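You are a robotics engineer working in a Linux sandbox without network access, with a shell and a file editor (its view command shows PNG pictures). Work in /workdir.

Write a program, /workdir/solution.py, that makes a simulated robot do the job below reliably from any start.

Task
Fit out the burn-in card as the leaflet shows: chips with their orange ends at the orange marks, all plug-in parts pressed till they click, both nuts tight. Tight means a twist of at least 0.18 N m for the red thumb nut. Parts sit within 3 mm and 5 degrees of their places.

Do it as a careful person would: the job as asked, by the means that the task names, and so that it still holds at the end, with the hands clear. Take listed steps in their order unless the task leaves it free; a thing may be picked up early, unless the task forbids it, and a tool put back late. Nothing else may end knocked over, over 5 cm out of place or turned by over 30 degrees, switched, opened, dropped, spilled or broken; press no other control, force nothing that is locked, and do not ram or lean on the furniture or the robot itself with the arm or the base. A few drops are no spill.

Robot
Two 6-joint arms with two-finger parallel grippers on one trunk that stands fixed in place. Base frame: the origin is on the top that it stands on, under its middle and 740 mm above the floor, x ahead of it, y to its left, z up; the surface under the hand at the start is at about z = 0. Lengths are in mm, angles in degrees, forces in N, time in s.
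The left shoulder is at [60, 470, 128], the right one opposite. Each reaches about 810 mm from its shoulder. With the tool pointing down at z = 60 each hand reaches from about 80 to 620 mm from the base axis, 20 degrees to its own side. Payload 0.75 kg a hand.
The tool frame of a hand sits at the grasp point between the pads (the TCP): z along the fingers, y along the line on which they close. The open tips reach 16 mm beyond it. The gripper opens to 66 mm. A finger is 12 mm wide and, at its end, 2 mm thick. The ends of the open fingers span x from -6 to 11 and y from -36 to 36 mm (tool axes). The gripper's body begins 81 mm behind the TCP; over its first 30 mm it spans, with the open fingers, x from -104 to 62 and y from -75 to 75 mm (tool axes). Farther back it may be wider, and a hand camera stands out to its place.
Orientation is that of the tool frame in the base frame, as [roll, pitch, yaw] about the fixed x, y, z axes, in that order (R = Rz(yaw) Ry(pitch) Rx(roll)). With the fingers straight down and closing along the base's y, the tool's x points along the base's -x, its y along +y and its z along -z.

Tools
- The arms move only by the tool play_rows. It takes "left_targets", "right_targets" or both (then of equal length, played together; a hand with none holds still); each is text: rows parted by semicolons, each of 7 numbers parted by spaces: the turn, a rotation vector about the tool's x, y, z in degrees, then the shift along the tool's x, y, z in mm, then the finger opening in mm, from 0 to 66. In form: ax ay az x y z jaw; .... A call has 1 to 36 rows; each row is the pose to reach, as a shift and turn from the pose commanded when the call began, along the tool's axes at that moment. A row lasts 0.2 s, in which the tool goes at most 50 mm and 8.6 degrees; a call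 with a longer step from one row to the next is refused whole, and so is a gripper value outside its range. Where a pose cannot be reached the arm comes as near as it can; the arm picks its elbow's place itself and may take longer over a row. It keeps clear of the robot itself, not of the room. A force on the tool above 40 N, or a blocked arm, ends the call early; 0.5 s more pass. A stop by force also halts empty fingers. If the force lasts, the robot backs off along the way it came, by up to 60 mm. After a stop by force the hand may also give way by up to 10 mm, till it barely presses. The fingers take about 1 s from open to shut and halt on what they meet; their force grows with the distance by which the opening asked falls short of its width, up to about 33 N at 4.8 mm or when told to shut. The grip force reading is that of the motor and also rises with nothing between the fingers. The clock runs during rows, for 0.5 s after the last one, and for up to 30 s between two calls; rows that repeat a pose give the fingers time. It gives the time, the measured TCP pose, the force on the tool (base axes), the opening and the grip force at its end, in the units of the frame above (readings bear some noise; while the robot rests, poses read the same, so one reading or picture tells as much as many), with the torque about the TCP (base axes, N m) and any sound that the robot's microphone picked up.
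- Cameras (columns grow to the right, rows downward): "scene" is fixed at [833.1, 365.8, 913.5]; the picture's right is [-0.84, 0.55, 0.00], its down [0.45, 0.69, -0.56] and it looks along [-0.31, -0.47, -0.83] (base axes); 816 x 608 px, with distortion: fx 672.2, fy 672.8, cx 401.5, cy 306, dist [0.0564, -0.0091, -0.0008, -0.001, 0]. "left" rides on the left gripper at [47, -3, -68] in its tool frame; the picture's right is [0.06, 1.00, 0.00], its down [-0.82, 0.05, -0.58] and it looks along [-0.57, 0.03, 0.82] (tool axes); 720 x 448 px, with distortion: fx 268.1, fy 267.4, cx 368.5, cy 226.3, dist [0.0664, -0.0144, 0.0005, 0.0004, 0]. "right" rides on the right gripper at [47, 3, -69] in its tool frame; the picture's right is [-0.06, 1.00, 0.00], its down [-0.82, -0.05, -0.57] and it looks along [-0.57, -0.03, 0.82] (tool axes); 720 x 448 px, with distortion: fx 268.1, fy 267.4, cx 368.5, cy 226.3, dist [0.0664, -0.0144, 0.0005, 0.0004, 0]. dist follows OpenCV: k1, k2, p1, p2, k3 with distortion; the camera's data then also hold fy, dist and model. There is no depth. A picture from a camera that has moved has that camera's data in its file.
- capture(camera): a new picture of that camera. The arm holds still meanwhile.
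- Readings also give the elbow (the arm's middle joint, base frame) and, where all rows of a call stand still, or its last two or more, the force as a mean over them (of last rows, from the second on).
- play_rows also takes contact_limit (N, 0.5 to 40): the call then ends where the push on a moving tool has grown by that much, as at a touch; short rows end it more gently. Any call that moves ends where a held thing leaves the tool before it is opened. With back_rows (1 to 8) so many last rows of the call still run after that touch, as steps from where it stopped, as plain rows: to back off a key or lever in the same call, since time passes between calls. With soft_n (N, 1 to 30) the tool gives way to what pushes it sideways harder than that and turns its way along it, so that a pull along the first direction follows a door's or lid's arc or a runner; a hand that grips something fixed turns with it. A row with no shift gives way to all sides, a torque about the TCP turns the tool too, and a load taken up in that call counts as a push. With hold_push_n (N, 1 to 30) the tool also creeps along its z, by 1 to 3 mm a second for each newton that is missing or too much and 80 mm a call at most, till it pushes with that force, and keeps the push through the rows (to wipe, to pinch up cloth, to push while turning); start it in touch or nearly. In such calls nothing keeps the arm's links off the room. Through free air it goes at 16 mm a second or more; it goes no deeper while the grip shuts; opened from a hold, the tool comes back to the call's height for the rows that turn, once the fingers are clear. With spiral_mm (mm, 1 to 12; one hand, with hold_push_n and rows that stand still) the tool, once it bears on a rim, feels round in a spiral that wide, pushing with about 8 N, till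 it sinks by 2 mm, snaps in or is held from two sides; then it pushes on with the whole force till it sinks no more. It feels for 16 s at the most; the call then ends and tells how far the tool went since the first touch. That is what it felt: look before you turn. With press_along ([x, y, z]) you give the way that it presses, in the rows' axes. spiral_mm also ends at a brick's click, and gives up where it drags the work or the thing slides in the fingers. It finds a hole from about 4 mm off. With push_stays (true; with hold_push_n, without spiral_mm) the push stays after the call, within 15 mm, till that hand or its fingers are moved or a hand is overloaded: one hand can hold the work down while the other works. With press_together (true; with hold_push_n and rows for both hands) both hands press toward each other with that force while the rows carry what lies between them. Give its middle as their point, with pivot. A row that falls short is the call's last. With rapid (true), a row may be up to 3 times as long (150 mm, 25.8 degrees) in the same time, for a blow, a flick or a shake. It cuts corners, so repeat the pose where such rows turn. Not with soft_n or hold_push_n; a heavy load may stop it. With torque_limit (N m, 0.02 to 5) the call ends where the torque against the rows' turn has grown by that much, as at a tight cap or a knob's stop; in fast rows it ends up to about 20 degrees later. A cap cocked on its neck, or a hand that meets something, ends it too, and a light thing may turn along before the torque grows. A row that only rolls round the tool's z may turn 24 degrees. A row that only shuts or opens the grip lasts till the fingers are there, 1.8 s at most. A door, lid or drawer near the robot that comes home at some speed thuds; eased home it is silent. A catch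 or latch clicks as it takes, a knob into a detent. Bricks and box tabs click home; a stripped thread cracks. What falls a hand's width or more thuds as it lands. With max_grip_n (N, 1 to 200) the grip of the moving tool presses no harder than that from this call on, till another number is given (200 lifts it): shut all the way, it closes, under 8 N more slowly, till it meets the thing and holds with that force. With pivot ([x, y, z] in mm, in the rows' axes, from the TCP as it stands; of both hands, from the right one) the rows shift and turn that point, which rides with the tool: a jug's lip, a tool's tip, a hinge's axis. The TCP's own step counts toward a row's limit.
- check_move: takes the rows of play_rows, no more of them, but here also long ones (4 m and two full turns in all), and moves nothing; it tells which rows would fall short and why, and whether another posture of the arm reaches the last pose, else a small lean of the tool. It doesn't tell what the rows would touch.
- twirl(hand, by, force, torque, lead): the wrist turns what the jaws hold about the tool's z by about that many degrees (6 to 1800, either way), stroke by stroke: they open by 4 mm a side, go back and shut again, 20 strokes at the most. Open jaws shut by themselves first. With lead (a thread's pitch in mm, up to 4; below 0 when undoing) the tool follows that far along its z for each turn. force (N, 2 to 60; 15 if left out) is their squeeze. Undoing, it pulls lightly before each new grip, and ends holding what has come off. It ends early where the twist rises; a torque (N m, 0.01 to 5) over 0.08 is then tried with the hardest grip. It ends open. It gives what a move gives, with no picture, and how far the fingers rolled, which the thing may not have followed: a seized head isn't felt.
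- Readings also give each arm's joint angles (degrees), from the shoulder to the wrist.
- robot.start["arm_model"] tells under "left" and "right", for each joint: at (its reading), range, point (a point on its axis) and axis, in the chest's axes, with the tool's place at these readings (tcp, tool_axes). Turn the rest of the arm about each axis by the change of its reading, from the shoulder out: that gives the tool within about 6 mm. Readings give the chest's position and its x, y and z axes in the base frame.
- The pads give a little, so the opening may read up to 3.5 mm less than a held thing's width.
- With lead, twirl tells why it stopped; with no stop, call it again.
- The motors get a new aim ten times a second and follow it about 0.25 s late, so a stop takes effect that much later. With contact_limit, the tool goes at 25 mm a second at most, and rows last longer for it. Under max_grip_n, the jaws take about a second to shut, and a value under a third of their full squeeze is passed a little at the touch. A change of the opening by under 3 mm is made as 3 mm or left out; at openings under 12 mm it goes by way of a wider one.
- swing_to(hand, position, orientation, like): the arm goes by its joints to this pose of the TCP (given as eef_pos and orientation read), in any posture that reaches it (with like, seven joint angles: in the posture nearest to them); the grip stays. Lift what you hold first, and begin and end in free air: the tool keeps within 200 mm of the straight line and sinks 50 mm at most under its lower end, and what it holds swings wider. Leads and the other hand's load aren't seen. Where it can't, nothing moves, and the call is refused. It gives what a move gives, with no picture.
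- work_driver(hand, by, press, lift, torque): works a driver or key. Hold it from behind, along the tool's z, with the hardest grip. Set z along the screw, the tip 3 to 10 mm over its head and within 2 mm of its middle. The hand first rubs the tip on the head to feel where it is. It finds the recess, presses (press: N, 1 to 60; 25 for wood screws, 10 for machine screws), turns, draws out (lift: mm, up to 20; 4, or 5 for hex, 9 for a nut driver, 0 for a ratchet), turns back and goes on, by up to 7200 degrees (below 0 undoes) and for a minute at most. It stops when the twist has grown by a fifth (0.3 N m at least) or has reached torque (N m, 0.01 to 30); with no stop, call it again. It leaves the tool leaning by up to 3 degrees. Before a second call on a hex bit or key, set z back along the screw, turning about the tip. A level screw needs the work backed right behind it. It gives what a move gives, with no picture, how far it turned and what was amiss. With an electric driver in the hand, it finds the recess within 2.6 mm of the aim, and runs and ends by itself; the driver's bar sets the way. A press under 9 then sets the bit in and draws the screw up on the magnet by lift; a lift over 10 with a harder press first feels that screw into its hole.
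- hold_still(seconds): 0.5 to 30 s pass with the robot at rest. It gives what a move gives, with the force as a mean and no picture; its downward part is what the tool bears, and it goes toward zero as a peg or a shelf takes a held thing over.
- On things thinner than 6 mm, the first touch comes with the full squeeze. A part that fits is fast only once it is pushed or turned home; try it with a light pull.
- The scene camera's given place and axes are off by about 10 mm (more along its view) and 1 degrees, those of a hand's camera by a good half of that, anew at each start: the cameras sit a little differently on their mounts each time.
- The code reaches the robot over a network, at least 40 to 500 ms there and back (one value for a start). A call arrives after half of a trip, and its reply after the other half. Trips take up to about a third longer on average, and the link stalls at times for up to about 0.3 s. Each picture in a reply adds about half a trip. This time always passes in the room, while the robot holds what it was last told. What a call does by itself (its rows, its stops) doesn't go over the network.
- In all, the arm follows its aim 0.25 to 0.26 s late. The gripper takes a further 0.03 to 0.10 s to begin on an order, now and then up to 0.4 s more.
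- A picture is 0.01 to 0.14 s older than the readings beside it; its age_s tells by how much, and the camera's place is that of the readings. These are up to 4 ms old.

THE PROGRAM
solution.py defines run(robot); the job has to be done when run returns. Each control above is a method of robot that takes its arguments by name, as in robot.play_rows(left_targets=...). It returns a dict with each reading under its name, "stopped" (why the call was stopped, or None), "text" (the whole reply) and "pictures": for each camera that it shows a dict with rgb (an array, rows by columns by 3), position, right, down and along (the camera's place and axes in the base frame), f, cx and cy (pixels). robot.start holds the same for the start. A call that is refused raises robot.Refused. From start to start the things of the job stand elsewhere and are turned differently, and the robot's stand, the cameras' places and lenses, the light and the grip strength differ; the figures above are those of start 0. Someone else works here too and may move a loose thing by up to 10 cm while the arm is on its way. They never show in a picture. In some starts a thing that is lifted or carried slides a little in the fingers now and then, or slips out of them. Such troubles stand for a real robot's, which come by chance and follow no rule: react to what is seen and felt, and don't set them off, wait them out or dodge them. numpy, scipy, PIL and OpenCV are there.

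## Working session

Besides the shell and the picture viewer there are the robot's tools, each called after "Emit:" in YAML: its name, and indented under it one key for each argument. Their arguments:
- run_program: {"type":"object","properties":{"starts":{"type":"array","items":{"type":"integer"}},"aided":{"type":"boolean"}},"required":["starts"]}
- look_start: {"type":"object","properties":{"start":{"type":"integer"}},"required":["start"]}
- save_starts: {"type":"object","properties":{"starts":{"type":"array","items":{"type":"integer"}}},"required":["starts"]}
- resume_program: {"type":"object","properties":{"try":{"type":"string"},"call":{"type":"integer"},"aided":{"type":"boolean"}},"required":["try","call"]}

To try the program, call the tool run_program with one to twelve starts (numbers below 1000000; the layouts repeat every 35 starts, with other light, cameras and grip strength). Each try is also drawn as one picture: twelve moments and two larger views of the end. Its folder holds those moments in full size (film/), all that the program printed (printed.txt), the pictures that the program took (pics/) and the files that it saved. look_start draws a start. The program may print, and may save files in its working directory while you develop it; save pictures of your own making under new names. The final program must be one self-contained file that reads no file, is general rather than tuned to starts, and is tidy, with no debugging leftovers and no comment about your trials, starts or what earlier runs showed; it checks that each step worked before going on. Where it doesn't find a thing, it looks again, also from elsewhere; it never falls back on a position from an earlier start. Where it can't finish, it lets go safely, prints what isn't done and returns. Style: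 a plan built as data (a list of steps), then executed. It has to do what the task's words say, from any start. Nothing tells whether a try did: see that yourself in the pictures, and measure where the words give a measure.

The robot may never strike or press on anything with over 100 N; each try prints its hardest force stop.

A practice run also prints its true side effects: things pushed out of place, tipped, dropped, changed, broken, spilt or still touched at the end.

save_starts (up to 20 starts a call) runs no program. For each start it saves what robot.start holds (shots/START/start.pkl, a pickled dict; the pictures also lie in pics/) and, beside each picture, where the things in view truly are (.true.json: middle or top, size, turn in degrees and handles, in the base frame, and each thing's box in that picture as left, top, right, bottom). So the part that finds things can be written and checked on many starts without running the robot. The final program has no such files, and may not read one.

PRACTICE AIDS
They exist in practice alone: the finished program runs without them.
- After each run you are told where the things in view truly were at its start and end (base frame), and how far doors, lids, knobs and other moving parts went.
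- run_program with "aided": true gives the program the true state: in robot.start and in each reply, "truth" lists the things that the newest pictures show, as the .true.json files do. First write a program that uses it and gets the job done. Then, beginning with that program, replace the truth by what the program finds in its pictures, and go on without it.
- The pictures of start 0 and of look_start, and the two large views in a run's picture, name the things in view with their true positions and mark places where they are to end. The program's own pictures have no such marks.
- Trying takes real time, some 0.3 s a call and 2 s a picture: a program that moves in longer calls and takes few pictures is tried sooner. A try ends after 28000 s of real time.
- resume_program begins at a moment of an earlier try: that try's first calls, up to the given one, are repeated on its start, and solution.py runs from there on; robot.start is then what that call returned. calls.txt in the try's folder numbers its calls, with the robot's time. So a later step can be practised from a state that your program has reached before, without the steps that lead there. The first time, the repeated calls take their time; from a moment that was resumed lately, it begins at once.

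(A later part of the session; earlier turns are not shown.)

```bash
cd /workdir; cat src/85_handling.py; cat src/90_plan.py; cat build.sh; cat dev/full.py
```

```text
# ---------------------------------------------------------------- picking up and setting down


def centred(hold, grasp):
    """A part's pose in the hand once the pads have squared and centred it, given the grasp that was meant."""
    slide = offset(inv(grasp), hold)
    return nudge(inv(grasp), slide * (1, 0, 1, 0, 1, 0))


def descend(arm, tool, up, depth, point=TIP):
    """Takes a point of the tool down along `up` to a pose, in stages that are short enough for the shoulder's arc.

    Gives how far it has stayed above it.
    """
    stray = depth * np.linalg.norm(unit(arm.slopes(point)[:3, 1]) + up)
    for height in np.linspace(depth, 0, int(stray / 2.4) + 2)[1:]:
        goal = shift(height * up) @ tool
        arm.trim(goal, point, .6)
        if arm.lower(carry(goal, point)[2], point) > 2.5:
            break
    return arm.height(point) - carry(tool, point)[2]


def close_on(arm, part, seen, tool, up, width, gape):
    """Lowers the open fingers along `up` around a part that was seen at a pose, and shuts them on it."""
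    depth = part.kind.solid(seen)[:, 2].max() - carry(tool, finger_points(0))[:, 2].min()
    arm.approach(tool, TIP, depth + 4, width + gape)
    left = descend(arm, tool, up, depth)
    if left < -1.5:
        arm.hang(carry(tool, TIP)[2], TIP)
    LOG.append(dict(tag="note", what="pick", error=offset(tool @ shift(TIP), arm.tool @ shift(TIP)), depth=depth))
    if left > 2.5:
        part.oriented = False
        raise Mishap(f"the fingers met something beside the {part.kind.name}")
    arm.grip(0)
    if not -5 < arm.width - width < 2.5 + max(gape - GAPE, 0):
        arm.grip(max(arm.width, width) + GAPE)
        part.oriented = False
        raise Mishap(f"the fingers did not close on the {part.kind.name} as they should")


def pick(bench, part, move):
    """Takes a part, aiming by a last look at it."""
    arm, skew = bench.use(move.arm.side), twist(move.skew)
    up = upward(part.pose @ skew)
    arm.travel(arm.model.joints(shift(HOVER * up) @ part.pose @ skew @ move.grasp), bench.space(), OPEN)
    view = arm.capture()
    check_neighbours(bench, view, part)
    if (seen := measure(bench, part, view)) is None:
        part.oriented = False
        raise Mishap(f"the {part.kind.name} is not where it was")
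    tool = seen @ skew @ move.grasp
    close_on(arm, part, seen, tool, up, move.width, move.gape)
    arm.part, arm.held_width, arm.clicked = part, move.width, False
    arm.grasped = arm.hold = centred(inv(arm.tool) @ seen @ skew, move.grasp)
    bench.parts.remove(part)
    if part.kind is BAR and 12 < seen[2, 3] < 30 and not bench.fixtures:
        bench.fixtures.append(BAR.solid(shift(0, 0, -BAR.size[2]) @ seen))  # its supports
    arm.glide(shift(HOVER * up) @ tool, 12)


def unbiased(hold, grasped):
    """Where one face is all that shows of a held part, a bevel can make it look smaller, and so up to 3 mm farther away."""
    ray = unit(grasped[:3, 3] - SIGHT[:3, 3])
    farther = np.clip(offset(grasped, hold)[:3] @ ray, -1, 3)
    return shift(-farther * ramp(np.abs(ray @ grasped[:3, :3]).max(), .9, .94) * ray) @ hold


def sight_hold(bench, arm, view):
    """Measures how the part sits between the fingers. It is taken to have slid only where that fits clearly better."""
    kind, tool = arm.part.kind, arm.tool
    if arm.width < arm.held_width - 5:
        raise Mishap(f"the {kind.name} has slipped out of the fingers")
    part = Part(kind, tool @ arm.hold)
    view = view.unmasked(view.pose).without([other.solid() for other in bench.parts if other.may_hide(part, view.eye)], 4)
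    axes = np.kron(np.eye(2), tool[:3, :3])

    def fit(hold, spread, radii=(4, 3, 2, 2)):
        found = fit_edges([view], kind.edges, tool @ hold, axes @ np.diag(spread) ** 2 @ axes.T, radii, least=4.)
        if kind is BAR:  # from the hand, its ends show too poorly to tell a slide along it
            found.pose = found.pose @ shift(X * (carry(inv(found.pose) @ tool, TIP) - carry(inv(arm.grasped), TIP)))
        return found

    slides = [(x, 0, z, 0, angle, 0) for x, z, angle in steps_around(1, (4, 4, 5)) * (2.5, 2.5, 1.5 if kind is BAR else 5)]
    holds = nudge(arm.grasped, np.array(slides))
    likeliest = np.argsort(-match(view, kind, tool @ holds)[0])[:8]
    held = max(fit(arm.grasped, [1.5, .5, 1.5, .5, 1, .5]), fit(arm.hold, [.5, .3, .5, .3, .5, .3], (1.5, 1.5)),
               key=lambda fit: fit.hits)
    slid = max((fit(hold, [2, .5, 2, .5, 4, .5]) for hold in [arm.grasped, *holds[likeliest]]),
               key=lambda fit: fit.hits * fit.share - .2 * np.linalg.norm(offset(tool @ arm.grasped, fit.pose)))
    LOG.append(dict(tag="hold", kind=kind.name, was=arm.grasped, hold=inv(tool) @ held.pose, slid=inv(tool) @ slid.pose, tool=tool, hits=[(f.hits, f.seen) for f in (held, slid)]))
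    if slid.hits > 1.15 * held.hits + 3 and slid.share > max(held.share + .15, .45):
        arm.grasped = arm.hold = inv(tool) @ slid.pose
    else:
        arm.hold = unbiased(inv(tool) @ held.pose, arm.grasped) if held.share > .35 else arm.grasped


def sight_card(bench, arm, view, card):
    """Where the card stands by a picture from close by, in the arm's own reckoning; as it was last known, if it is hidden."""
    solids = [part.solid() for part in bench.parts] + ([arm.part.kind.solid(arm.tool @ arm.hold)] if arm.part else [])
    views = [view.without(solids)]
    fit = fit_edges(views, card_edges, card, [1.5, 1.5, 1.5, .3, .3, .4], (7, 5, 3, 2, 2))
    if fit.seen < 16:
        return card
    if fit.share < .55:
        starts = [card @ shift(x, y, 0) @ turn(2, yaw / 3) for x, y, yaw in steps_around(7, (2, 2, 1))]
        fit = best_fit(views, card_edges, starts, [6, 6, 1.5, .3, .3, 2], (10, 7, 5, 3, 2, 2), .65)
    LOG.append(dict(tag="cardfit", pose=fit.pose, hits=fit.hits, seen=fit.seen))
    if fit.share < .5 or fit.hits < 8:
        bench.card_lost = True
        raise Mishap("the card is not where it was")
    if (np.array(apart(level(fit.pose), bench.card)) > (3.5, 1)).any():
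        bench.move_card(fit.pose)
    return fit.pose


def foot_of(arm):
    """The middle of the held part's lower face, in the tool's frame."""
    pose = arm.tool @ arm.hold
    up = upward(pose)
    return carry(inv(arm.tool), pose[:3, 3] + up * ((arm.part.kind.solid(pose) - pose[:3, 3]) @ up).min())


def bring(bench, arm, place, height):
    """Carries the held part to some height over a place."""
    arm.travel(arm.model.joints(shift(0, 0, height) @ place @ inv(arm.hold)), bench.space())


def let_go(bench, arm, pose):
    """Opens the fingers and lifts the hand off the part, which is left at that pose."""
    part = arm.part
    arm.relax()
    arm.grip(max(arm.held_width, arm.width + 2) + GAPE - 2)
    arm.part, part.pose = None, pose
    bench.parts.append(part)
    with contextlib.suppress(Mishap):  # the next travel begins by lifting, too
        arm.rise(HOVER - 5, 8)
    return part


def set_down(bench, arm, place):
    """Stands the held part on the table or a tray."""
    bring(bench, arm, place, HOVER)
    sight_hold(bench, arm, arm.capture())
    tool, foot = place @ inv(arm.hold), foot_of(arm)
    arm.approach(tool, foot, 6)
    arm.trim(tool, foot, 1.2)
    left = arm.lower(carry(tool, foot)[2] - 5, foot) - 5
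    LOG.append(dict(tag="down", error=offset(tool, arm.tool), left=left))
    if left > 9:
        raise Mishap(f"something lies where the {arm.part.kind.name} was to be set down")
    return let_go(bench, arm, shift(offset(tool, arm.tool)[:3] * (1, 1, 0)) @ place)


def put_aside(bench, arm):
    """Sets the held part down wherever the hand can do so most easily, or at worst where it came from."""
    part, space, origin = arm.part, bench.space(), arm.part.pose
    sight_hold(bench, arm, arm.capture())
    pose = arm.tool @ arm.hold
    places = np.vstack([origin[None], bench.places(Part(part.kind, pose), anyhow=True)])
    grasp = Grasps(inv(arm.hold)[None], np.array([arm.held_width]), np.zeros(1))
    for lift in (0, 4, 10):
        costs = hold_costs(arm, space, shift(0, 0, lift) @ places, grasp, .25)[:, 0]
        costs += apart(pose, places)[0] / 400 + (places[:, 2, 2] < .5) * (.3 + part.kind.squat)
        costs[0] += 5
        if np.isfinite(costs).any():
            return set_down(bench, arm, places[costs.argmin()])
    raise Mishap(f"there is nowhere to set the {part.kind.name} down")


def clear_away(bench, part, pose):
    """Moves an inspected part well away from a pose, or at least out of a tight corner. Tells whether a hand could."""
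    arms, space, places = list(bench.arms.values()), bench.space(part), bench.places(part, anyhow=True)
    if move := plan_move(arms, space, part, places[apart(pose, places)[0] > 120], [], .25):
        pick(bench, part, move)
        set_down(bench, move.arm, move.place)
    elif move := plan_prying(arms, space, part):
        LOG.append(dict(tag="note", what="pry", skew=move.skew, cost=move.cost))
        pick(bench, part, move)
        put_aside(bench, move.arm).oriented = False
    return bool(move)


def loose_parts(bench, pose):
    """The parts that are not fitted yet, nearest to a pose first."""
    return sorted((part for part in bench.parts if not part.site), key=lambda part: apart(part.pose, pose)[0])


def fetch(bench, kind, seat):
    """Brings a loose part into a hand in a grasp that suits a seat. Gives the arm, and the seat as that grasp turns it."""
    for part in loose_parts(bench, bench.card @ seat)[::-1]:
        if part.kind is not kind and bench.on_card(part.pose[:3, 3]):
            inspect(bench, part)
            clear_away(bench, part, bench.card)
    loose = [part for part in loose_parts(bench, bench.card @ seat) if part.kind is kind]
    if not loose:
        raise Mishap(f"the {kind.name} is not to be found")
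    loose = [part for part in loose if bench.on_card(part.pose[:3, 3])] or loose
    for part in loose:
        for _ in range(10):
            if not inspect(bench, part):
                if clear_away(bench, part, part.pose):
                    continue
                break
            goals = bench.card @ seat @ kind.equals
            moves = (plan_move(list(bench.arms.values()), bench.space(part), part, goals, bench.places(part, anyhow), 1.)
                     for anyhow in (False, True))
            move = next(filter(None, moves), None)
            LOG.append(dict(tag="move", kind=kind.name, pose=part.pose, move=move and (move.arm.side, move.grasp, move.width, move.place, move.final, move.cost)))
            if move is None:
                break
            pick(bench, part, move)
            if move.final:
                return move.arm, inv(bench.card) @ move.place
            set_down(bench, move.arm, move.place)
    for part in loose_parts(bench, loose[0].pose)[:3]:
        if (part.kind is not BAR or part is loose[0]) and apart(part.pose, loose[0].pose)[0] < 100:
            inspect(bench, part)
            if clear_away(bench, part, loose[0].pose):
                break
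    raise Mishap(f"no hand can get at the {kind.name}")


# ---------------------------------------------------------------- the plan

TRIES = 8  # for each step


@dataclass(eq=False)
class Step:
    """One line of the plan."""
    name: str
    action: callable
    kind: Kind = None
    seat: np.ndarray = None  # the pose of the fitted part in the card's frame
    rim: float = 0.  # how high over its seat the part meets what keeps it in place
    after: str = None  # the step whose work this one finishes

    def __str__(self):
        return f"{self.kind.name} at {self.name}" if self.kind else self.name


def seat_of(kind, place, foot, yaw=0):
    return shift(*place[:2], BOARD_Z + foot - kind.foot) @ turn(2, yaw)


def plugging(name, kind, foot=1.4, yaw=0):
    return Step(name, plug_in, kind, seat_of(kind, SOCKETS[name], foot, yaw), SOCKETS[name][4] - foot)


def laying(name, kind, place, foot, rim, yaw=0):
    """The heights of the part's foot and of the rim count from the board."""
    return Step(name, lay_on, kind, seat_of(kind, place, foot, yaw), rim - foot)


def find_bearings(bench, _):
    bench.clear_view()
    bench.take_bearings()


def calibrate(bench, step):
    bench.calibrate(step.name.split()[1])


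def find_all(bench, _):
    recognise(bench, survey(bench))
    search(bench)


TALL_PLUG_INS = [
    plugging("R1", YELLOW_LOAD),
    plugging("R2", RED_LOAD),
    plugging("R3", WHITE_LOAD),
    plugging("R4", BLUE_LOAD),
    plugging("F1", FUSE, yaw=90),
    plugging("F2", FUSE, yaw=90),
    plugging("K1", RELAY, yaw=90),
    plugging("J1", PLUG),
    plugging("J2", PLUG),
]
PLAN = [
    Step("find the card", find_bearings),
    Step("calibrate left arm", calibrate),
    Step("calibrate right arm", calibrate),
    Step("find the parts", find_all),
    *[plugging(name, CHIP, foot=.7) for name in ("U1", "U2", "U3", "U4")],
    *[laying(f"the top of {name}", SINK, SOCKETS[name], 10.4, 15.5) for name in ("U1", "U2", "U3", "U4")],
    Step("check the heat sinks", check_sinks),
    laying("the studs", BAR, np.mean(list(STUDS.values()), 0), 38.4, STUD_TOP - BOARD_Z, yaw=90),
    *[laying(name, NUT, place, 55.4, STUD_TOP - BOARD_Z) for name, place in STUDS.items()],
    *[Step(f"run the nut at {name} down", run_down, after=name) for name in ("S1", "S2")],
    *[Step(f"{verb} the nut at {name}", tighten, seat=seat_of(NUT, STUDS[name], 48.4), after=name)
      for verb in ("tighten", "retighten") for name in ("S2", "S1")],
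    *[step for fitting in TALL_PLUG_INS for step in (fitting, Step(f"check {fitting.name}", set_upright, after=fitting.name))],
    *[Step(f"recheck {fitting.name}", set_upright, after=fitting.name) for fitting in TALL_PLUG_INS],
]


def free_hands(bench):
    """Gets the hands empty and into free air."""
    arm = max(bench.arms.values(), key=lambda arm: (bool(arm.part), arm is bench.active))
    if arm.part:
        arm.relax()
        arm.grip(0)
        if arm.width < arm.held_width - 5:
            bench.lost.append((arm.tool @ arm.hold)[:3, 3])
            arm.part = None
    elif 10 < arm.width < OPEN - 5 and arm.jaw < arm.width - 3:
        arm.grip(arm.width + GAPE)
    if carry(arm.tool, TIP)[2] < STUD_TOP + 20:
        arm.rise(HOVER, 8)
    if bench.card_lost:
        bench.find_card_again()
    if arm.part:
        put_aside(bench, bench.use(arm.side))


def recover(bench):
    """Makes ready for another try."""
    if "find the card" in bench.done:
        free_hands(bench)
    if "find the parts" in bench.done:
        search(bench)


def withdraw(bench):
    """Sets down whatever is held, and parks both hands."""
    for _ in range(TRIES * ("find the card" in bench.done)):
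            free_hands(bench)
            bench.use(None)
            return


def run(robot):
    bench, mishaps, troubled = Bench(robot), collections.Counter(), False
    while (undone := [step for step in PLAN if step.name not in bench.done]) and mishaps[undone[0]] < TRIES:
        step = undone[0]
        try:
            if troubled:
                recover(bench)
            troubled = False
            step.action(bench, step)
            bench.note_done(step.name)
        except Exception as mishap:  # whatever it is, the hands have to be freed
            print(f"{step}: {mishap}")
            bench.note_mishap()
            mishaps[step], troubled = mishaps[step] + 1, True
    withdraw(bench)
    print("Not done: " + "; ".join(map(str, undone)) if undone else "The card is fitted out.")
#!/bin/bash
cd /workdir
cat src/[0-9]*.py > solution.py
if [ -n "$1" ]; then cat dev/spy.py >> solution.py; for f in "$@"; do cat dev/$f.py >> solution.py; done; fi
python -m py_compile solution.py && wc -l solution.py
python tools/lint.py
SKIP = ()
DROPS = {}
if os.path.exists("/workdir/drops.txt"): DROPS = eval(open("/workdir/drops.txt").read())
RNG = np.random.default_rng(0); DROP = [0.]
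_follow = Arm.follow
def drop_follow(self, path, speed, jaw=None):
    if self.part and sys._getframe(1).f_code.co_name == "travel" and len(path) > 20 and RNG.random() < DROP[0]:
        k = int(len(path) * min(1, .3 + .85 * RNG.random()))
        _follow(self, path[:k], speed, jaw); trace("FORCED DROP", self.part.kind.name, (self.tool @ self.hold)[:3, 3], carry(inv(BENCH[0].card), (self.tool @ self.hold)[:3, 3]))
        self.play([self.aim], self.width + 14, rest=2); raise Mishap("forced drop")
    return _follow(self, path, speed, jaw)
Arm.follow = drop_follow
def run(robot):
    global RNG
    t0 = time.time(); bench, mishaps, troubled, failed = begin(robot), collections.Counter(), False, []
    name = os.getcwd().split("start")[-1]; trace(os.getcwd(), sys.argv, [k for k in robot.start if "eef" not in k][:30])
    key = round(robot.start["left_eef_pos"][0] + robot.start["right_eef_pos"][1]); RNG = np.random.default_rng(abs(key)); DROP[0] = DROPS.get(key, DROPS.get(key + 1, DROPS.get(key - 1, DROPS.get("all", 0.)))); trace("key", key, DROP)
    try:
        while undone := [step for step in PLAN if step.name not in bench.done and step not in failed and step.name not in SKIP]:
            step = undone[0]
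            try:
                if troubled: checkpoint(bench, "recover"); recover(bench)
                troubled = False
                checkpoint(bench, str(step))
                step.action(bench, step)
                bench.note_done(step.name)
            except Exception as mishap:
                if not isinstance(mishap, (Mishap, robot.Refused)): traceback.print_exc(file=TRACE); print("CRASH")
                print(SPY.n, step.name[-6:], str(mishap).replace("stopped: stopped in row", "")[:64]); trace("MISHAP", mishap); bench.note_mishap()
                mishaps[step], troubled = mishaps[step] + (str(mishap) != "forced drop"), True
                if mishaps[step] >= 4: failed.append(step)
                if len(failed) > 1 or SPY.t > 4800: break
        withdraw(bench)
    except Exception:
        traceback.print_exc(file=TRACE); print(traceback.format_exc()[-300:])
    checkpoint(bench, "end"); print("FAILED" if failed else "ok", [s.name for s in failed], "calls", SPY.n, "sim %d real %d cpu %d" % (SPY.t, time.time() - t0, time.process_time()))
```

```bash
cd /workdir; cat src/60_arm.py; cat tools/twists.py; cat tools/ed.py
```

```text
# ---------------------------------------------------------------- moving an arm

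SHOULDER = np.eye(6)[1]
CRUISE = 40.  # no hand travels lower than this, in case something has been moved into its way


class Mishap(Exception):
    """Something went wrong that a fresh look and another try may put right."""


def read_pose(reply, side):
    pose = shift(reply[f"{side}_eef_pos"])
    pose[:3, :3] = Rotation.from_euler("xyz", reply[f"{side}_orientation"], degrees=True).as_matrix()
    return pose


class Arm:
    """One arm. `q` is what its joints read and `aim` what they were last told; friction keeps the two apart."""
    STIFFNESS = np.array([72, 255, 240, 70, 70, 10.4])  # N m per radian
    LAGS = np.array([[-.17, -.2, -.9, -.17, -.2, -.17], [.17, 0, .05, .17, .2, .17]])  # falling, rising
    LEEWAY = np.array([[.3, 1, .8, .3, .4, .3], [.3, .3, .5, .3, .4, .3]])  # how far the true lags may differ
    DRIFT = np.array([1.5, 4, 3.5, 1.8, 2.3, 1.8])  # a lag beyond this in free air tells that the robot has changed the aim
    RELUCTANCE = np.array([1.5, .05, 30, .05, .05, .05])  # to use a joint for fine moves

    def __init__(self, robot, side):
        self.robot, self.side = robot, side
        self.signs = np.array([-1, 1, 1, -1, 1, -1] if side == "left" else [1] * 6)
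        self.parked = np.array([25. if side == "left" else -25., -20, 95, 0, 100, 0])
        self.shoulder = np.add(robot.start["chest position"], robot.start["arm_model"][side]["point"][1])
        mount = inv(read_pose(robot.start, side)) @ View(robot.start["pictures"][side]).pose
        self.model = Calibration(self.shoulder, mount)
        self.lags, self.jaw, self.clicked = self.LAGS.copy(), OPEN, False
        self.part = self.held_width = None
        self.shunned = []  # postures in which the step at hand has gone wrong
        self.grasped = self.hold = None  # the part's pose in the tool's frame: as it was taken, and as it was last seen
        self.read(robot.start)
        self.aim, self.aim_known = self.slack(), False

    @property
    def tool(self):
        return self.model.tool(self.q)

    def read(self, reply):
        coarse = np.delete(reply[f"{self.side}_joint angles"], 2) * self.signs
        self.q = joints_near(self.shoulder, coarse, read_pose(reply, self.side))
        self.width = reply[f"{self.side}_grip_width"]
        self.force = np.array(reply[f"{self.side}_ft_force"])
        self.stopped = reply["stopped"]
        self.listen(reply)

    def listen(self, reply):
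        """A part snaps as it goes home, and pops if it comes out again."""
        sounds = str(reply.get("heard"))
        if "snap" in sounds or "pop" in sounds:
            self.clicked = sounds.rfind("snap") > sounds.rfind("pop")

    def lag(self, q, rising):
        """How far the aim has to lead each joint. Raising the arm takes the more, the farther it reaches out."""
        load = np.sin(np.radians(np.cumsum(q[[1, 2, 4]]) + (11, 0, 0))) @ (.56, .3, .1)
        return np.where(rising, self.lags[1], self.lags[0]) - np.where(rising, .5, 2.9) * max(load, .1) * SHOULDER

    def learn_lag(self, steps):
        """Adapts to the lag that is left after a move through free air."""
        surprise = (self.aim - self.q - self.lag(self.q, steps > 0)).clip(-.5, .5) * (np.abs(steps) > .02)
        self.lags[(steps > 0).astype(int), range(6)] += (.5 + .4 * SHOULDER) * surprise
        self.lags = self.lags.clip(self.LAGS - self.LEEWAY, self.LAGS + self.LEEWAY)

    def slack(self):
        """The aim at which the arm stays where it is and pushes on nothing."""
        return self.q + (self.lag(self.q, True) + self.lag(self.q, False)) / 2

    def regain_aim(self):
        """Rows count from the aim, so after a stop it is set outright. For free air only."""
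        if not self.aim_known:
            aim = np.clip(self.aim, JOINT_LOW, JOINT_HIGH)
            pose = forward(self.shoulder, aim)
            self.read(self.robot.swing_to(
                hand=self.side, position=pose[:3, 3].tolist(), like=np.insert(aim * self.signs, 2, 0).tolist(),
                orientation=Rotation.from_matrix(pose[:3, :3]).as_euler("xyz", degrees=True).tolist()))
            self.aim, self.aim_known = aim, not self.stopped

    def play(self, aims, jaw=None, rest=0, **options):
        """Plays a row for each aim, with more put in where one would be too long, and rests for some rows."""
        self.jaw = self.jaw if jaw is None else float(np.clip(jaw, 0, OPEN))
        aims = np.vstack([self.aim, aims, *[aims[-1]] * rest])
        poses = forward(self.shoulder, aims)
        distance, angle = apart(poses[:-1], poses[1:])
        steps = np.abs(np.diff(aims, axis=0))
        turning = np.where(steps[:, :5].any(1), angle / 8.4, steps[:, 5] / 23)  # a pure roll may be faster
        counts = np.ceil(np.maximum(distance / 49, turning)).astype(int).clip(1)
        aims = np.vstack([np.linspace(a, b, n + 1)[1:] for a, b, n in zip(aims, aims[1:], counts)])
        for chunk in np.split(aims, range(36, len(aims), 36)):
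            moves = untwist(inv(forward(self.shoulder, self.aim)) @ forward(self.shoulder, chunk))
            rows = ";".join(" ".join(f"{v:.3f}" for v in (*move[3:], *move[:3], self.jaw)) for move in moves)
            self.read(self.robot.play_rows(**{f"{self.side}_targets": rows}, **options))
            self.aim = chunk[-1]
            if self.stopped:
                self.aim, self.aim_known = self.q, False
                raise Mishap(f"the {self.side} arm was stopped: {self.stopped}")

    def ease(self, aim, rows=2, rest=2):
        self.play(np.linspace(self.aim, aim, rows + 1)[1:], rest=rest)

    def grip(self, jaw, squeeze=200):
        self.play([self.aim], jaw, max_grip_n=squeeze)

    def paced(self, path, speed):
        """Rows along a path of joint angles, `speed` mm a row at most, starting and ending gently."""
        distance, angle = apart(forward(self.shoulder, path[:-1]), forward(self.shoulder, path[1:]))
        effort = np.maximum.reduce([distance / speed, angle / min(8, speed / 2), np.abs(np.diff(path, axis=0)).max(1) / 10])
        done = np.concatenate([[0], np.cumsum(effort)])
        count = int(np.ceil(done[-1] + 1))
        pace = np.minimum(1, (np.minimum(np.arange(count), np.arange(count)[::-1]) + 1) / 2)
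        marks = np.cumsum(pace) / pace.sum() * done[-1]
        return np.column_stack([np.interp(marks, done, column) for column in path.T])

    def reaches(self, q):
        return ((q > np.minimum(JOINT_LOW, self.q) - 1.5) & (q < np.maximum(JOINT_HIGH, self.q) + 1.5)).all()

    def follow(self, path, speed, jaw=None):
        """Takes the joints along a path, each aim leading by the lag that friction causes."""
        if not (np.isfinite(path).all() and self.reaches(path[-1])):
            raise Mishap(f"the {self.side} arm cannot reach that far")
        rows = self.paced(np.vstack([self.q, path]), speed)
        steps, lag, aims = np.diff(np.vstack([self.q, rows]), axis=0), self.aim - self.q, []
        for row, step in zip(rows, steps):
            kept = lag.clip(self.lag(row, False) - .3, self.lag(row, True) + .3)
            lag = np.where(np.abs(step) < .02, kept, self.lag(row, step > 0))
            aims.append(row + lag)
        self.play(aims, jaw, rest=1)
        if (np.array(apart(self.tool, self.model.tool(rows[-1]))) > (22, 6)).any():
            self.aim, self.aim_known = self.slack(), False
            raise Mishap(f"the {self.side} arm did not get where it was sent")
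        if (np.abs(self.aim - self.slack()) > self.DRIFT).any():
            self.aim, self.aim_known = self.slack(), False
            self.regain_aim()

    def glide(self, tool, speed):
        """Moves the tool in a straight line."""
        start = self.tool
        self.follow(self.model.joints(nudge(start, np.linspace(0, 1, 9)[1:, None] * offset(start, tool))), speed)

    def rise(self, height, speed=12.):
        """Lifts the tool: straight up where the arm can, else by the shoulder."""
        above = shift(0, 0, height) @ self.tool
        if within_limits(self.model.joints(above)):
            self.glide(above, speed)
        else:
            self.follow([self.q + height / self.slopes(TIP)[2, 1] * SHOULDER], speed)

    def slopes(self, point):
        """The nudge of a point of the tool for one degree of each joint, as columns."""
        return offset(self.tool @ shift(point), self.model.tool(self.q + .01 * np.eye(6)) @ shift(point)).T / .01

    def step(self, steps, rows=2):
        """Moves some joints by small angles, and leaves the aims of the others as they are."""
        goal = self.q + steps
        self.ease(np.where(steps == 0, self.aim, goal + self.lag(goal, steps > 0)), rows)

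    def trim(self, tool, point, tolerance=.25, turning=.6):
        """Sets the wrist so that lowering the shoulder will bring a point of the tool to where that pose has it.

        Wrist and shoulder are the joints that make small moves best. `turning` counts a degree of heading in mm.
        """
        weights = np.array([1, 1, 1, .15, .15, turning])
        for _ in range(5):
            slopes = weights[:, None] * self.slopes(point)
            error = weights * offset(self.tool @ shift(point), tool @ shift(point))
            steps = np.linalg.solve(slopes.T @ slopes + np.diag(self.RELUCTANCE ** 2), slopes.T @ error)
            steps *= (np.abs(steps) * np.linalg.norm(slopes, axis=0) > tolerance) * (1 - SHOULDER)
            if not steps.any():
                break
            self.step(steps)
            self.learn_lag(steps)

    def height(self, point):
        return carry(self.tool, point)[2]

    def lower(self, height, point):
        """Lowers a point of the tool by the shoulder alone, to a height or till it is held up. Gives how far it stays above."""
        most = min(8, -.85 * self.slopes(point)[2, 1])  # close to its base, the arm is far stiffer
        owed = 0.  # after a stall it pushes on harder, since mere friction may have held it; after an overshoot, less
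        while (drop := self.height(point) - height) > .9 and owed < min(most, drop ** 2):
            stage = drop / np.ceil(drop / most)
            lead = np.clip(stage + owed, .5, most + 1)
            self.step(lead / -self.slopes(point)[2, 1] * SHOULDER, 3)
            sunk = drop + height - self.height(point)
            owed = lead - sunk if sunk < stage / 3 else min(lead - sunk, 0)
        return drop

    def hang(self, height, point):
        """Brings a point of the tool to a height in free air: by the shoulder alone, and from above."""
        for leeway in (.9, .9, 1.3, 1.7, 2.1, 2.5, 3, 4):
            drop = self.height(point) - height
            if -.3 - .7 * leeway < drop < leeway and self.aim[1] - self.q[1] > self.lag(self.q, True)[1] - .2:
                break
            drop -= 0 if 0 < drop < 3 else 1.2 if drop > 0 else 3
            steps = drop / -self.slopes(point)[2, 1] * SHOULDER
            self.step(steps, int(np.ceil(abs(drop) / 6)) + 1)
            self.learn_lag(steps)

    def approach(self, tool, point, height, jaw=None):
        """Sets the joints for a pose, except that the shoulder holds a point of the tool that high above it."""
        goal = self.model.joints(tool)
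        for _ in range(3):
            if jaw in (None, self.jaw) and (np.abs(goal - self.q) < (.25, 90, .35, 2, 2, 2)).all():
                break
            steps = goal + (height + 8) / self.slopes(point)[2, 1] * SHOULDER - self.q
            self.follow([self.q + steps], 12., jaw)
            self.learn_lag(steps)
        self.hang(carry(tool, point)[2] + height, point)

    def press(self, tool, force, point, rows=3):
        """Pushes a point of the tool down with about that force, on the vertical through a pose."""
        q = self.model.joints(shift(0, 0, self.height(point) - carry(tool, point)[2]) @ tool)
        slopes = self.slopes(point)
        torques = np.degrees(-force * slopes[2]) / 1000
        self.ease(q + self.lag(q, np.linalg.solve(slopes, -np.eye(6)[2]) > 0) + np.degrees(torques / self.STIFFNESS), rows)

    def relax(self):
        """Takes the push off the tool and leaves it where it is."""
        self.ease(self.slack(), 3, 0)

    def hand_points(self, jaw=None):
        if self.part:
            return np.vstack([finger_points(self.width), carry(self.hold, self.part.kind.rims.points), self.part.kind.solid(self.hold)])
        jaw = self.width if jaw is None else jaw
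        return finger_points(max(jaw, self.width), min(jaw, self.width))

    def aversion(self, q):
        """What it costs to take postures like those that have failed."""
        return sum(1.2 * ramp(np.abs(q - failed).max(-1), 35, 15) for failed in self.shunned)

    def parks(self, q):
        return np.abs(q - self.parked).max() < 5

    def travel(self, goal, space, jaw=None, margin=14):
        """Goes to joint angles, with the shoulder raised as far as it takes to pass over everything; at need by a detour."""
        if not self.reaches(goal):
            raise Mishap(f"the {self.side} arm cannot reach that far")
        straight, lifts, points = np.linspace(self.q, goal, 41), np.arange(0, 80, 2.), self.hand_points(jaw)
        raised = straight[:, None] - lifts[:, None] * SHOULDER
        frames = self.model.frames(raised)
        able = ((raised[..., 1] >= JOINT_LOW[1]) | (lifts == 0)) & (carry(frames[-1], points)[..., 2].min(-1) > CRUISE)
        able &= base_gap(raised) > min(15, *base_gap(straight[[0, -1]]) - 3)
        for berth in (margin, 6, 2):
            free = able & (space.clearance(frames, points, berth) > 0)
            if free.any(1).all():
                break
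        else:
            if self.parks(self.q) or self.parks(goal):
                raise Mishap(f"there is no clear way for the {self.side} arm")
            self.travel(self.parked, space, jaw, margin)
            return self.travel(goal, space, jaw, margin)
        needed = lifts[free.argmax(1)]
        apart_by = np.abs(np.arange(41)[:, None] - np.arange(41)).clip(1) - 1
        lift = (needed - apart_by * np.abs(goal - self.q).max() / 60).max(1).clip(0)
        lift = np.minimum(lift, np.where(free, lifts, 0).max(1))
        path = np.vstack([straight - lift[:, None] * SHOULDER, goal])
        if not self.aim_known:
            self.follow(np.linspace(self.q, path[0] - SHOULDER, 3), 20.)
            self.regain_aim()
        self.follow(np.vstack([np.linspace(a, b, 4)[1:] for a, b in zip([self.q, *path], path)]), 32. if self.part else 45., jaw)

    def capture(self):
        """A picture from the hand's camera, at the pose that the calibration gives it."""
        reply = self.robot.capture(camera=self.side)
        self.listen(reply)
        view = View(reply["pictures"][self.side])
        view.q, view.opening = self.q, self.width
        self.place_view(view)
        return view

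    def place_view(self, view):
        tool = self.model.tool(view.q)
        view.pose, view.free = tool @ self.model.mount(), np.ones_like(view.free)
        mask_fingers(view, tool, view.opening, 4 if self.model.finger_sights else 25)

    def viewpoints(self, target, distance, slants, space, margin):
        """Joint angles from which the camera sees the target past the fingers, and its lines of sight."""
        slant, azimuth, roll = (v.ravel() for v in np.meshgrid(slants, np.arange(0, 360, 20), np.arange(0, 360, 30)))
        sights = shift(target) @ turn(2, azimuth) @ turn(1, 180 - slant) @ turn(2, roll)
        q = self.model.joints(sights @ shift(0, 0, -distance) @ inv(SIGHT))
        good = within_limits(q, 3) & (q[:, 2] > 30) & (np.abs(q[:, 3]) < 80) & (q[:, 4] > 20) & (base_gap(q) > 22)
        q, sights = q[good], sights[good]
        good = space.clearance(self.model.frames(q), self.hand_points(OPEN), margin) > 0
        return q[good], sights[good, :3, 2]
import glob,re,sys,numpy as np,collections
rows=[]
for run in sorted(sum((glob.glob(f'/workdir/runs/{p}*') for p in sys.argv[1:]),[])):
    D=collections.defaultdict(list)
    for blk in open(run+'/trace.txt').read().split(' == ')[1:]:
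        m=re.match(r'(re)?tighten the nut at (S.)',blk)
        if m: D[m[2]]+=[eval(t) for t in re.findall(r'twists=(\[.*?\])',blk)]
    for k,v in D.items():
        free=np.median([x for t in v[:1] for x in t[1:-2]] or [0]); rows.append((max(t[-1] for t in v)-free,free,[t[-1] for t in v],run[-11:],k))
rows.sort(key=lambda r:r[0])
for r in rows[:8]+rows[-3:]: print('%.2f free %.2f'%r[:2],*r[2:])
print(len(rows),max(max(r[2]) for r in rows))
def sub(f,*pairs):
    p='/workdir/src/'+f if '/' not in f else '/workdir/'+f; s=open(p).read()
    for a,b in pairs:
        assert a in s,(f,a); s=s.replace(a,b)
    open(p,'w').write(s)
def between(f,a,b,new):
    p='/workdir/src/'+f if '/' not in f else '/workdir/'+f; s=open(p).read(); i=s.index(a); j=len(s) if b is None else s.index(b,i+1)
    open(p,'w').write(s[:i]+new+s[j:])
```

```bash
cd /workdir/tools; python twists.py 030 | cut -c1-260 | head -80
```

```text
0.16 free 0.28 [0.43, 0.44] 030_start76 S1
0.34 free 0.17 [0.38, 0.51] 30_start100 S2
0.34 free 0.22 [0.45, 0.56] 030_start93 S1
0.36 free 0.17 [0.44, 0.53] 030_start74 S1
0.36 free 0.25 [0.26, 0.61, 0.44] 030_start83 S1
0.38 free 0.15 [0.41, 0.52] 030_start96 S2
0.38 free 0.24 [0.56, 0.62] 030_start87 S1
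0.39 free 0.10 [0.4, 0.48] 030_start73 S2
0.60 free 0.06 [0.43, 0.66] 030_start83 S2
0.62 free 0.20 [0.28, 0.82, 0.38] 30_start110 S1
0.63 free 0.20 [0.83, 0.68] 30_start102 S1
24 0.83
```

```bash
cd /workdir; for r in 030_start76 030_start100 030_start93 030_start83 030_start87 030_start110 030_start102; do echo $r; grep -E "twists|== .*tighten" runs/$r/trace.txt | cut -c1-220; done; ls runs/030_start76; grep -il "twist\|nut" runs/030_start76/*.txt runs/030_start76/*.json 2>/dev/null
```

```text
030_start76
1166 2184s == tighten the nut at S2
1208 2252s   note what=twists twists=[0.0, 0.11, 0.22, 0.21, 0.15, 0.12, 0.1, 0.13, 0.09, 0.05, 0.06, 0.15, 0.16, 0.19, 0.18, 0.17, 0.12, 0.12, 0.13, 0.08, 0.11, 0.08] error=[-1.3  0.3  3.3]
1220 2271s   note what=twists twists=[0.0, 0.15, 0.25, 0.29, 0.29, 0.29, 0.35, 0.39] error=[ 1.   0.7 -1.5]
1224 2276s == tighten the nut at S1
1256 2330s   note what=twists twists=[0.0, 0.09, 0.2, 0.24, 0.21, 0.26, 0.3, 0.29, 0.37, 0.36, 0.36, 0.38, 0.43] error=[ 0.1  0.4 -0.3]
1260 2335s == retighten the nut at S2
1276 2364s   note what=twists twists=[0.0, 0.25, 0.55] error=[-0.1  1.9  0.6]
1280 2369s == retighten the nut at S1
1299 2405s   note what=twists twists=[0.0, 0.35, 0.28, 0.44] error=[ 2.2 -0.3  0.8]
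030_start100
905 1523s == tighten the nut at S2
943 1583s   note what=twists twists=[0.0, 0.16, 0.17, 0.18, 0.11, 0.18, 0.12, 0.15, 0.1, 0.07, 0.12, 0.11, 0.15, 0.18, 0.19, 0.22, 0.18, 0.22, 0.27, 0.34, 0.37, 0.38] error=[-0.6  0.2  1.5]
947 1587s == tighten the nut at S1
982 1641s   note what=twists twists=[0.0, 0.16, 0.07, 0.11, 0.13, 0.1, 0.15, 0.19, 0.21, 0.12, 0.15, 0.19, 0.22, 0.25, 0.25, 0.21, 0.2, 0.19, 0.18, 0.24, 0.31, 0.51] error=[-0.8  1.2 -0.3]
986 1646s == retighten the nut at S2
1002 1676s   note what=twists twists=[0.0, 0.51] error=[-0.1 -0.2  1. ]
1006 1680s == retighten the nut at S1
1023 1706s   note what=twists twists=[0.0, 0.69] error=[-1.   0.1 -0.1]
030_start93
747 1306s == tighten the nut at S2
778 1355s   note what=twists twists=[0.0, -0.0, 0.03, 0.06, 0.03, 0.07, 0.04, 0.01, 0.04, 0.01, 0.0, 0.02, 0.09, 0.08, 0.26, 0.33, 0.42] error=[ 0.9 -0.2 -0.9]
782 1360s == tighten the nut at S1
821 1422s   note what=twists twists=[0.0, 0.07, 0.14, 0.17, 0.12, 0.14, 0.22, 0.2, 0.2, 0.18, 0.24, 0.25, 0.31, 0.22, 0.25, 0.27, 0.26, 0.22, 0.24, 0.28, 0.31, 0.3, 0.45] error=[0.4 0.4 0.1]
825 1427s == retighten the nut at S2
847 1462s   note what=twists twists=[0.0, 0.46] error=[ 0. -1.  1.]
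851 1467s == retighten the nut at S1
871 1504s   note what=twists twists=[0.0, 0.56] error=[ 0.2  0.4 -0.8]
030_start83
1086 1838s == tighten the nut at S2
1117 1886s   note what=twists twists=[0.0, 0.09, 0.05, 0.06, 0.01, 0.08, 0.03, 0.05, 0.03, 0.05, 0.09, 0.05, 0.1, 0.02, 0.07, 0.14, 0.24, 0.36, 0.34, 0.43] error=[ 0.5  0.1 -2.1]
1121 1890s == tighten the nut at S1
1170 1967s   note what=twists twists=[0.0, 0.08, 0.11, 0.2, 0.14, 0.16, 0.13, 0.19, 0.21, 0.2, 0.22, 0.19, 0.23, 0.22, 0.26, 0.25, 0.25, 0.29, 0.28, 0.33, 0.33, 0.29, 0.3, 0.36, 0.3, 0.32, 0.33, 0.31, 0.34, 0.32, 0.32, 0
1178 1979s   note what=twists twists=[0.0, 0.32, 0.31, 0.33, 0.61] error=[0.8 0.5 0.1]
1182 1984s == retighten the nut at S2
1216 2042s   note what=twists twists=[0.0, 0.66] error=[ 0.9  1.  -2.2]
1220 2046s == retighten the nut at S1
1244 2090s   note what=twists twists=[0.0, 0.44] error=[-2.4 -0.6  0.6]
030_start87
788 1266s == tighten the nut at S2
826 1320s   note what=twists twists=[0.0, 0.03, 0.07, -0.01, 0.1, 0.05, 0.12, 0.01, 0.09, 0.07, 0.04, 0.04, 0.11, 0.11, 0.07, 0.04, 0.17, 0.29, 0.34, 0.41] error=[ 0.1 -0.2 -0.5]
830 1323s == tighten the nut at S1
869 1381s   note what=twists twists=[0.0, 0.14, 0.15, 0.12, 0.17, 0.16, 0.17, 0.19, 0.18, 0.19, 0.24, 0.22, 0.28, 0.28, 0.26, 0.26, 0.26, 0.29, 0.26, 0.25, 0.25, 0.24, 0.32, 0.33, 0.32, 0.56] error=[-0.4  1.  -1.9]
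873 1385s == retighten the nut at S2
896 1420s   note what=twists twists=[0.0, 0.61] error=[-0.5  0.3 -1.6]
900 1423s == retighten the nut at S1
921 1458s   note what=twists twists=[0.0, 0.62] error=[ 0.1  0.3 -0.6]
030_start110
803 1351s == tighten the nut at S2
844 1412s   note what=twists twists=[0.0, 0.02, 0.06, 0.09, 0.09, 0.11, 0.08, 0.12, 0.04, 0.1, 0.09, 0.06, 0.09, 0.05, 0.1, 0.11, 0.11, 0.16, 0.28, 0.33, 0.41] error=[-0.9 -1.7 -0.9]
848 1416s == tighten the nut at S1
888 1474s   note what=twists twists=[0.0, 0.12, 0.12, 0.15, 0.16, 0.09, 0.12, 0.2, 0.14, 0.11, 0.18, 0.24, 0.2, 0.25, 0.18, 0.18, 0.22, 0.25, 0.29, 0.28, 0.29, 0.27, 0.26, 0.3, 0.26, 0.3, 0.31, 0.28] error=[0.3 1.5 0.4]
896 1486s   note what=twists twists=[0.0, 0.27, 0.3, 0.3, 0.82] error=[-0.   0.3  1.1]
900 1490s == retighten the nut at S2
915 1511s   note what=twists twists=[0.0, 0.63] error=[-1.6 -0.8  0.1]
919 1515s == retighten the nut at S1
934 1536s   note what=twists twists=[0.0, 0.35, 0.38] error=[0.4 0.2 0.4]
030_start102
1083 1835s == tighten the nut at S2
1111 1875s   note what=twists twists=[0.0, 0.04, 0.05, 0.04, 0.01, 0.04, 0.05, 0.03, 0.0, 0.06, 0.04, 0.08, 0.05, 0.02, 0.03, 0.04, 0.08, 0.02] error=[ 1.5 -1.5 -0.3]
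1130 1901s   note what=twists twists=[0.0, 0.04, 0.01, 0.05, 0.1, 0.15, 0.26, 0.28, 0.1, 0.48] error=[-1.1 -0.1 -0.4]
1134 1905s == tighten the nut at S1
1173 1963s   note what=twists twists=[0.0, 0.07, 0.08, 0.11, 0.16, 0.16, 0.16, 0.13, 0.15, 0.16, 0.2, 0.19, 0.22, 0.22, 0.23, 0.26, 0.24, 0.27, 0.22, 0.22, 0.26, 0.26, 0.27, 0.83] error=[-0.1  0.4 -0.2]
1177 1967s == retighten the nut at S2
1206 2013s   note what=twists twists=[0.0, 0.61] error=[-0.3  1.3 -1.9]
1210 2017s == retighten the nut at S1
1227 2048s   note what=twists twists=[0.0, 0.11, 0.68] error=[2.1 0.7 0.4]
calls.pkl
calls.txt
film
film.png
log.pkl
pics
printed.txt
solution.py
states.pkl
trace.txt
runs/030_start76/trace.txt
```

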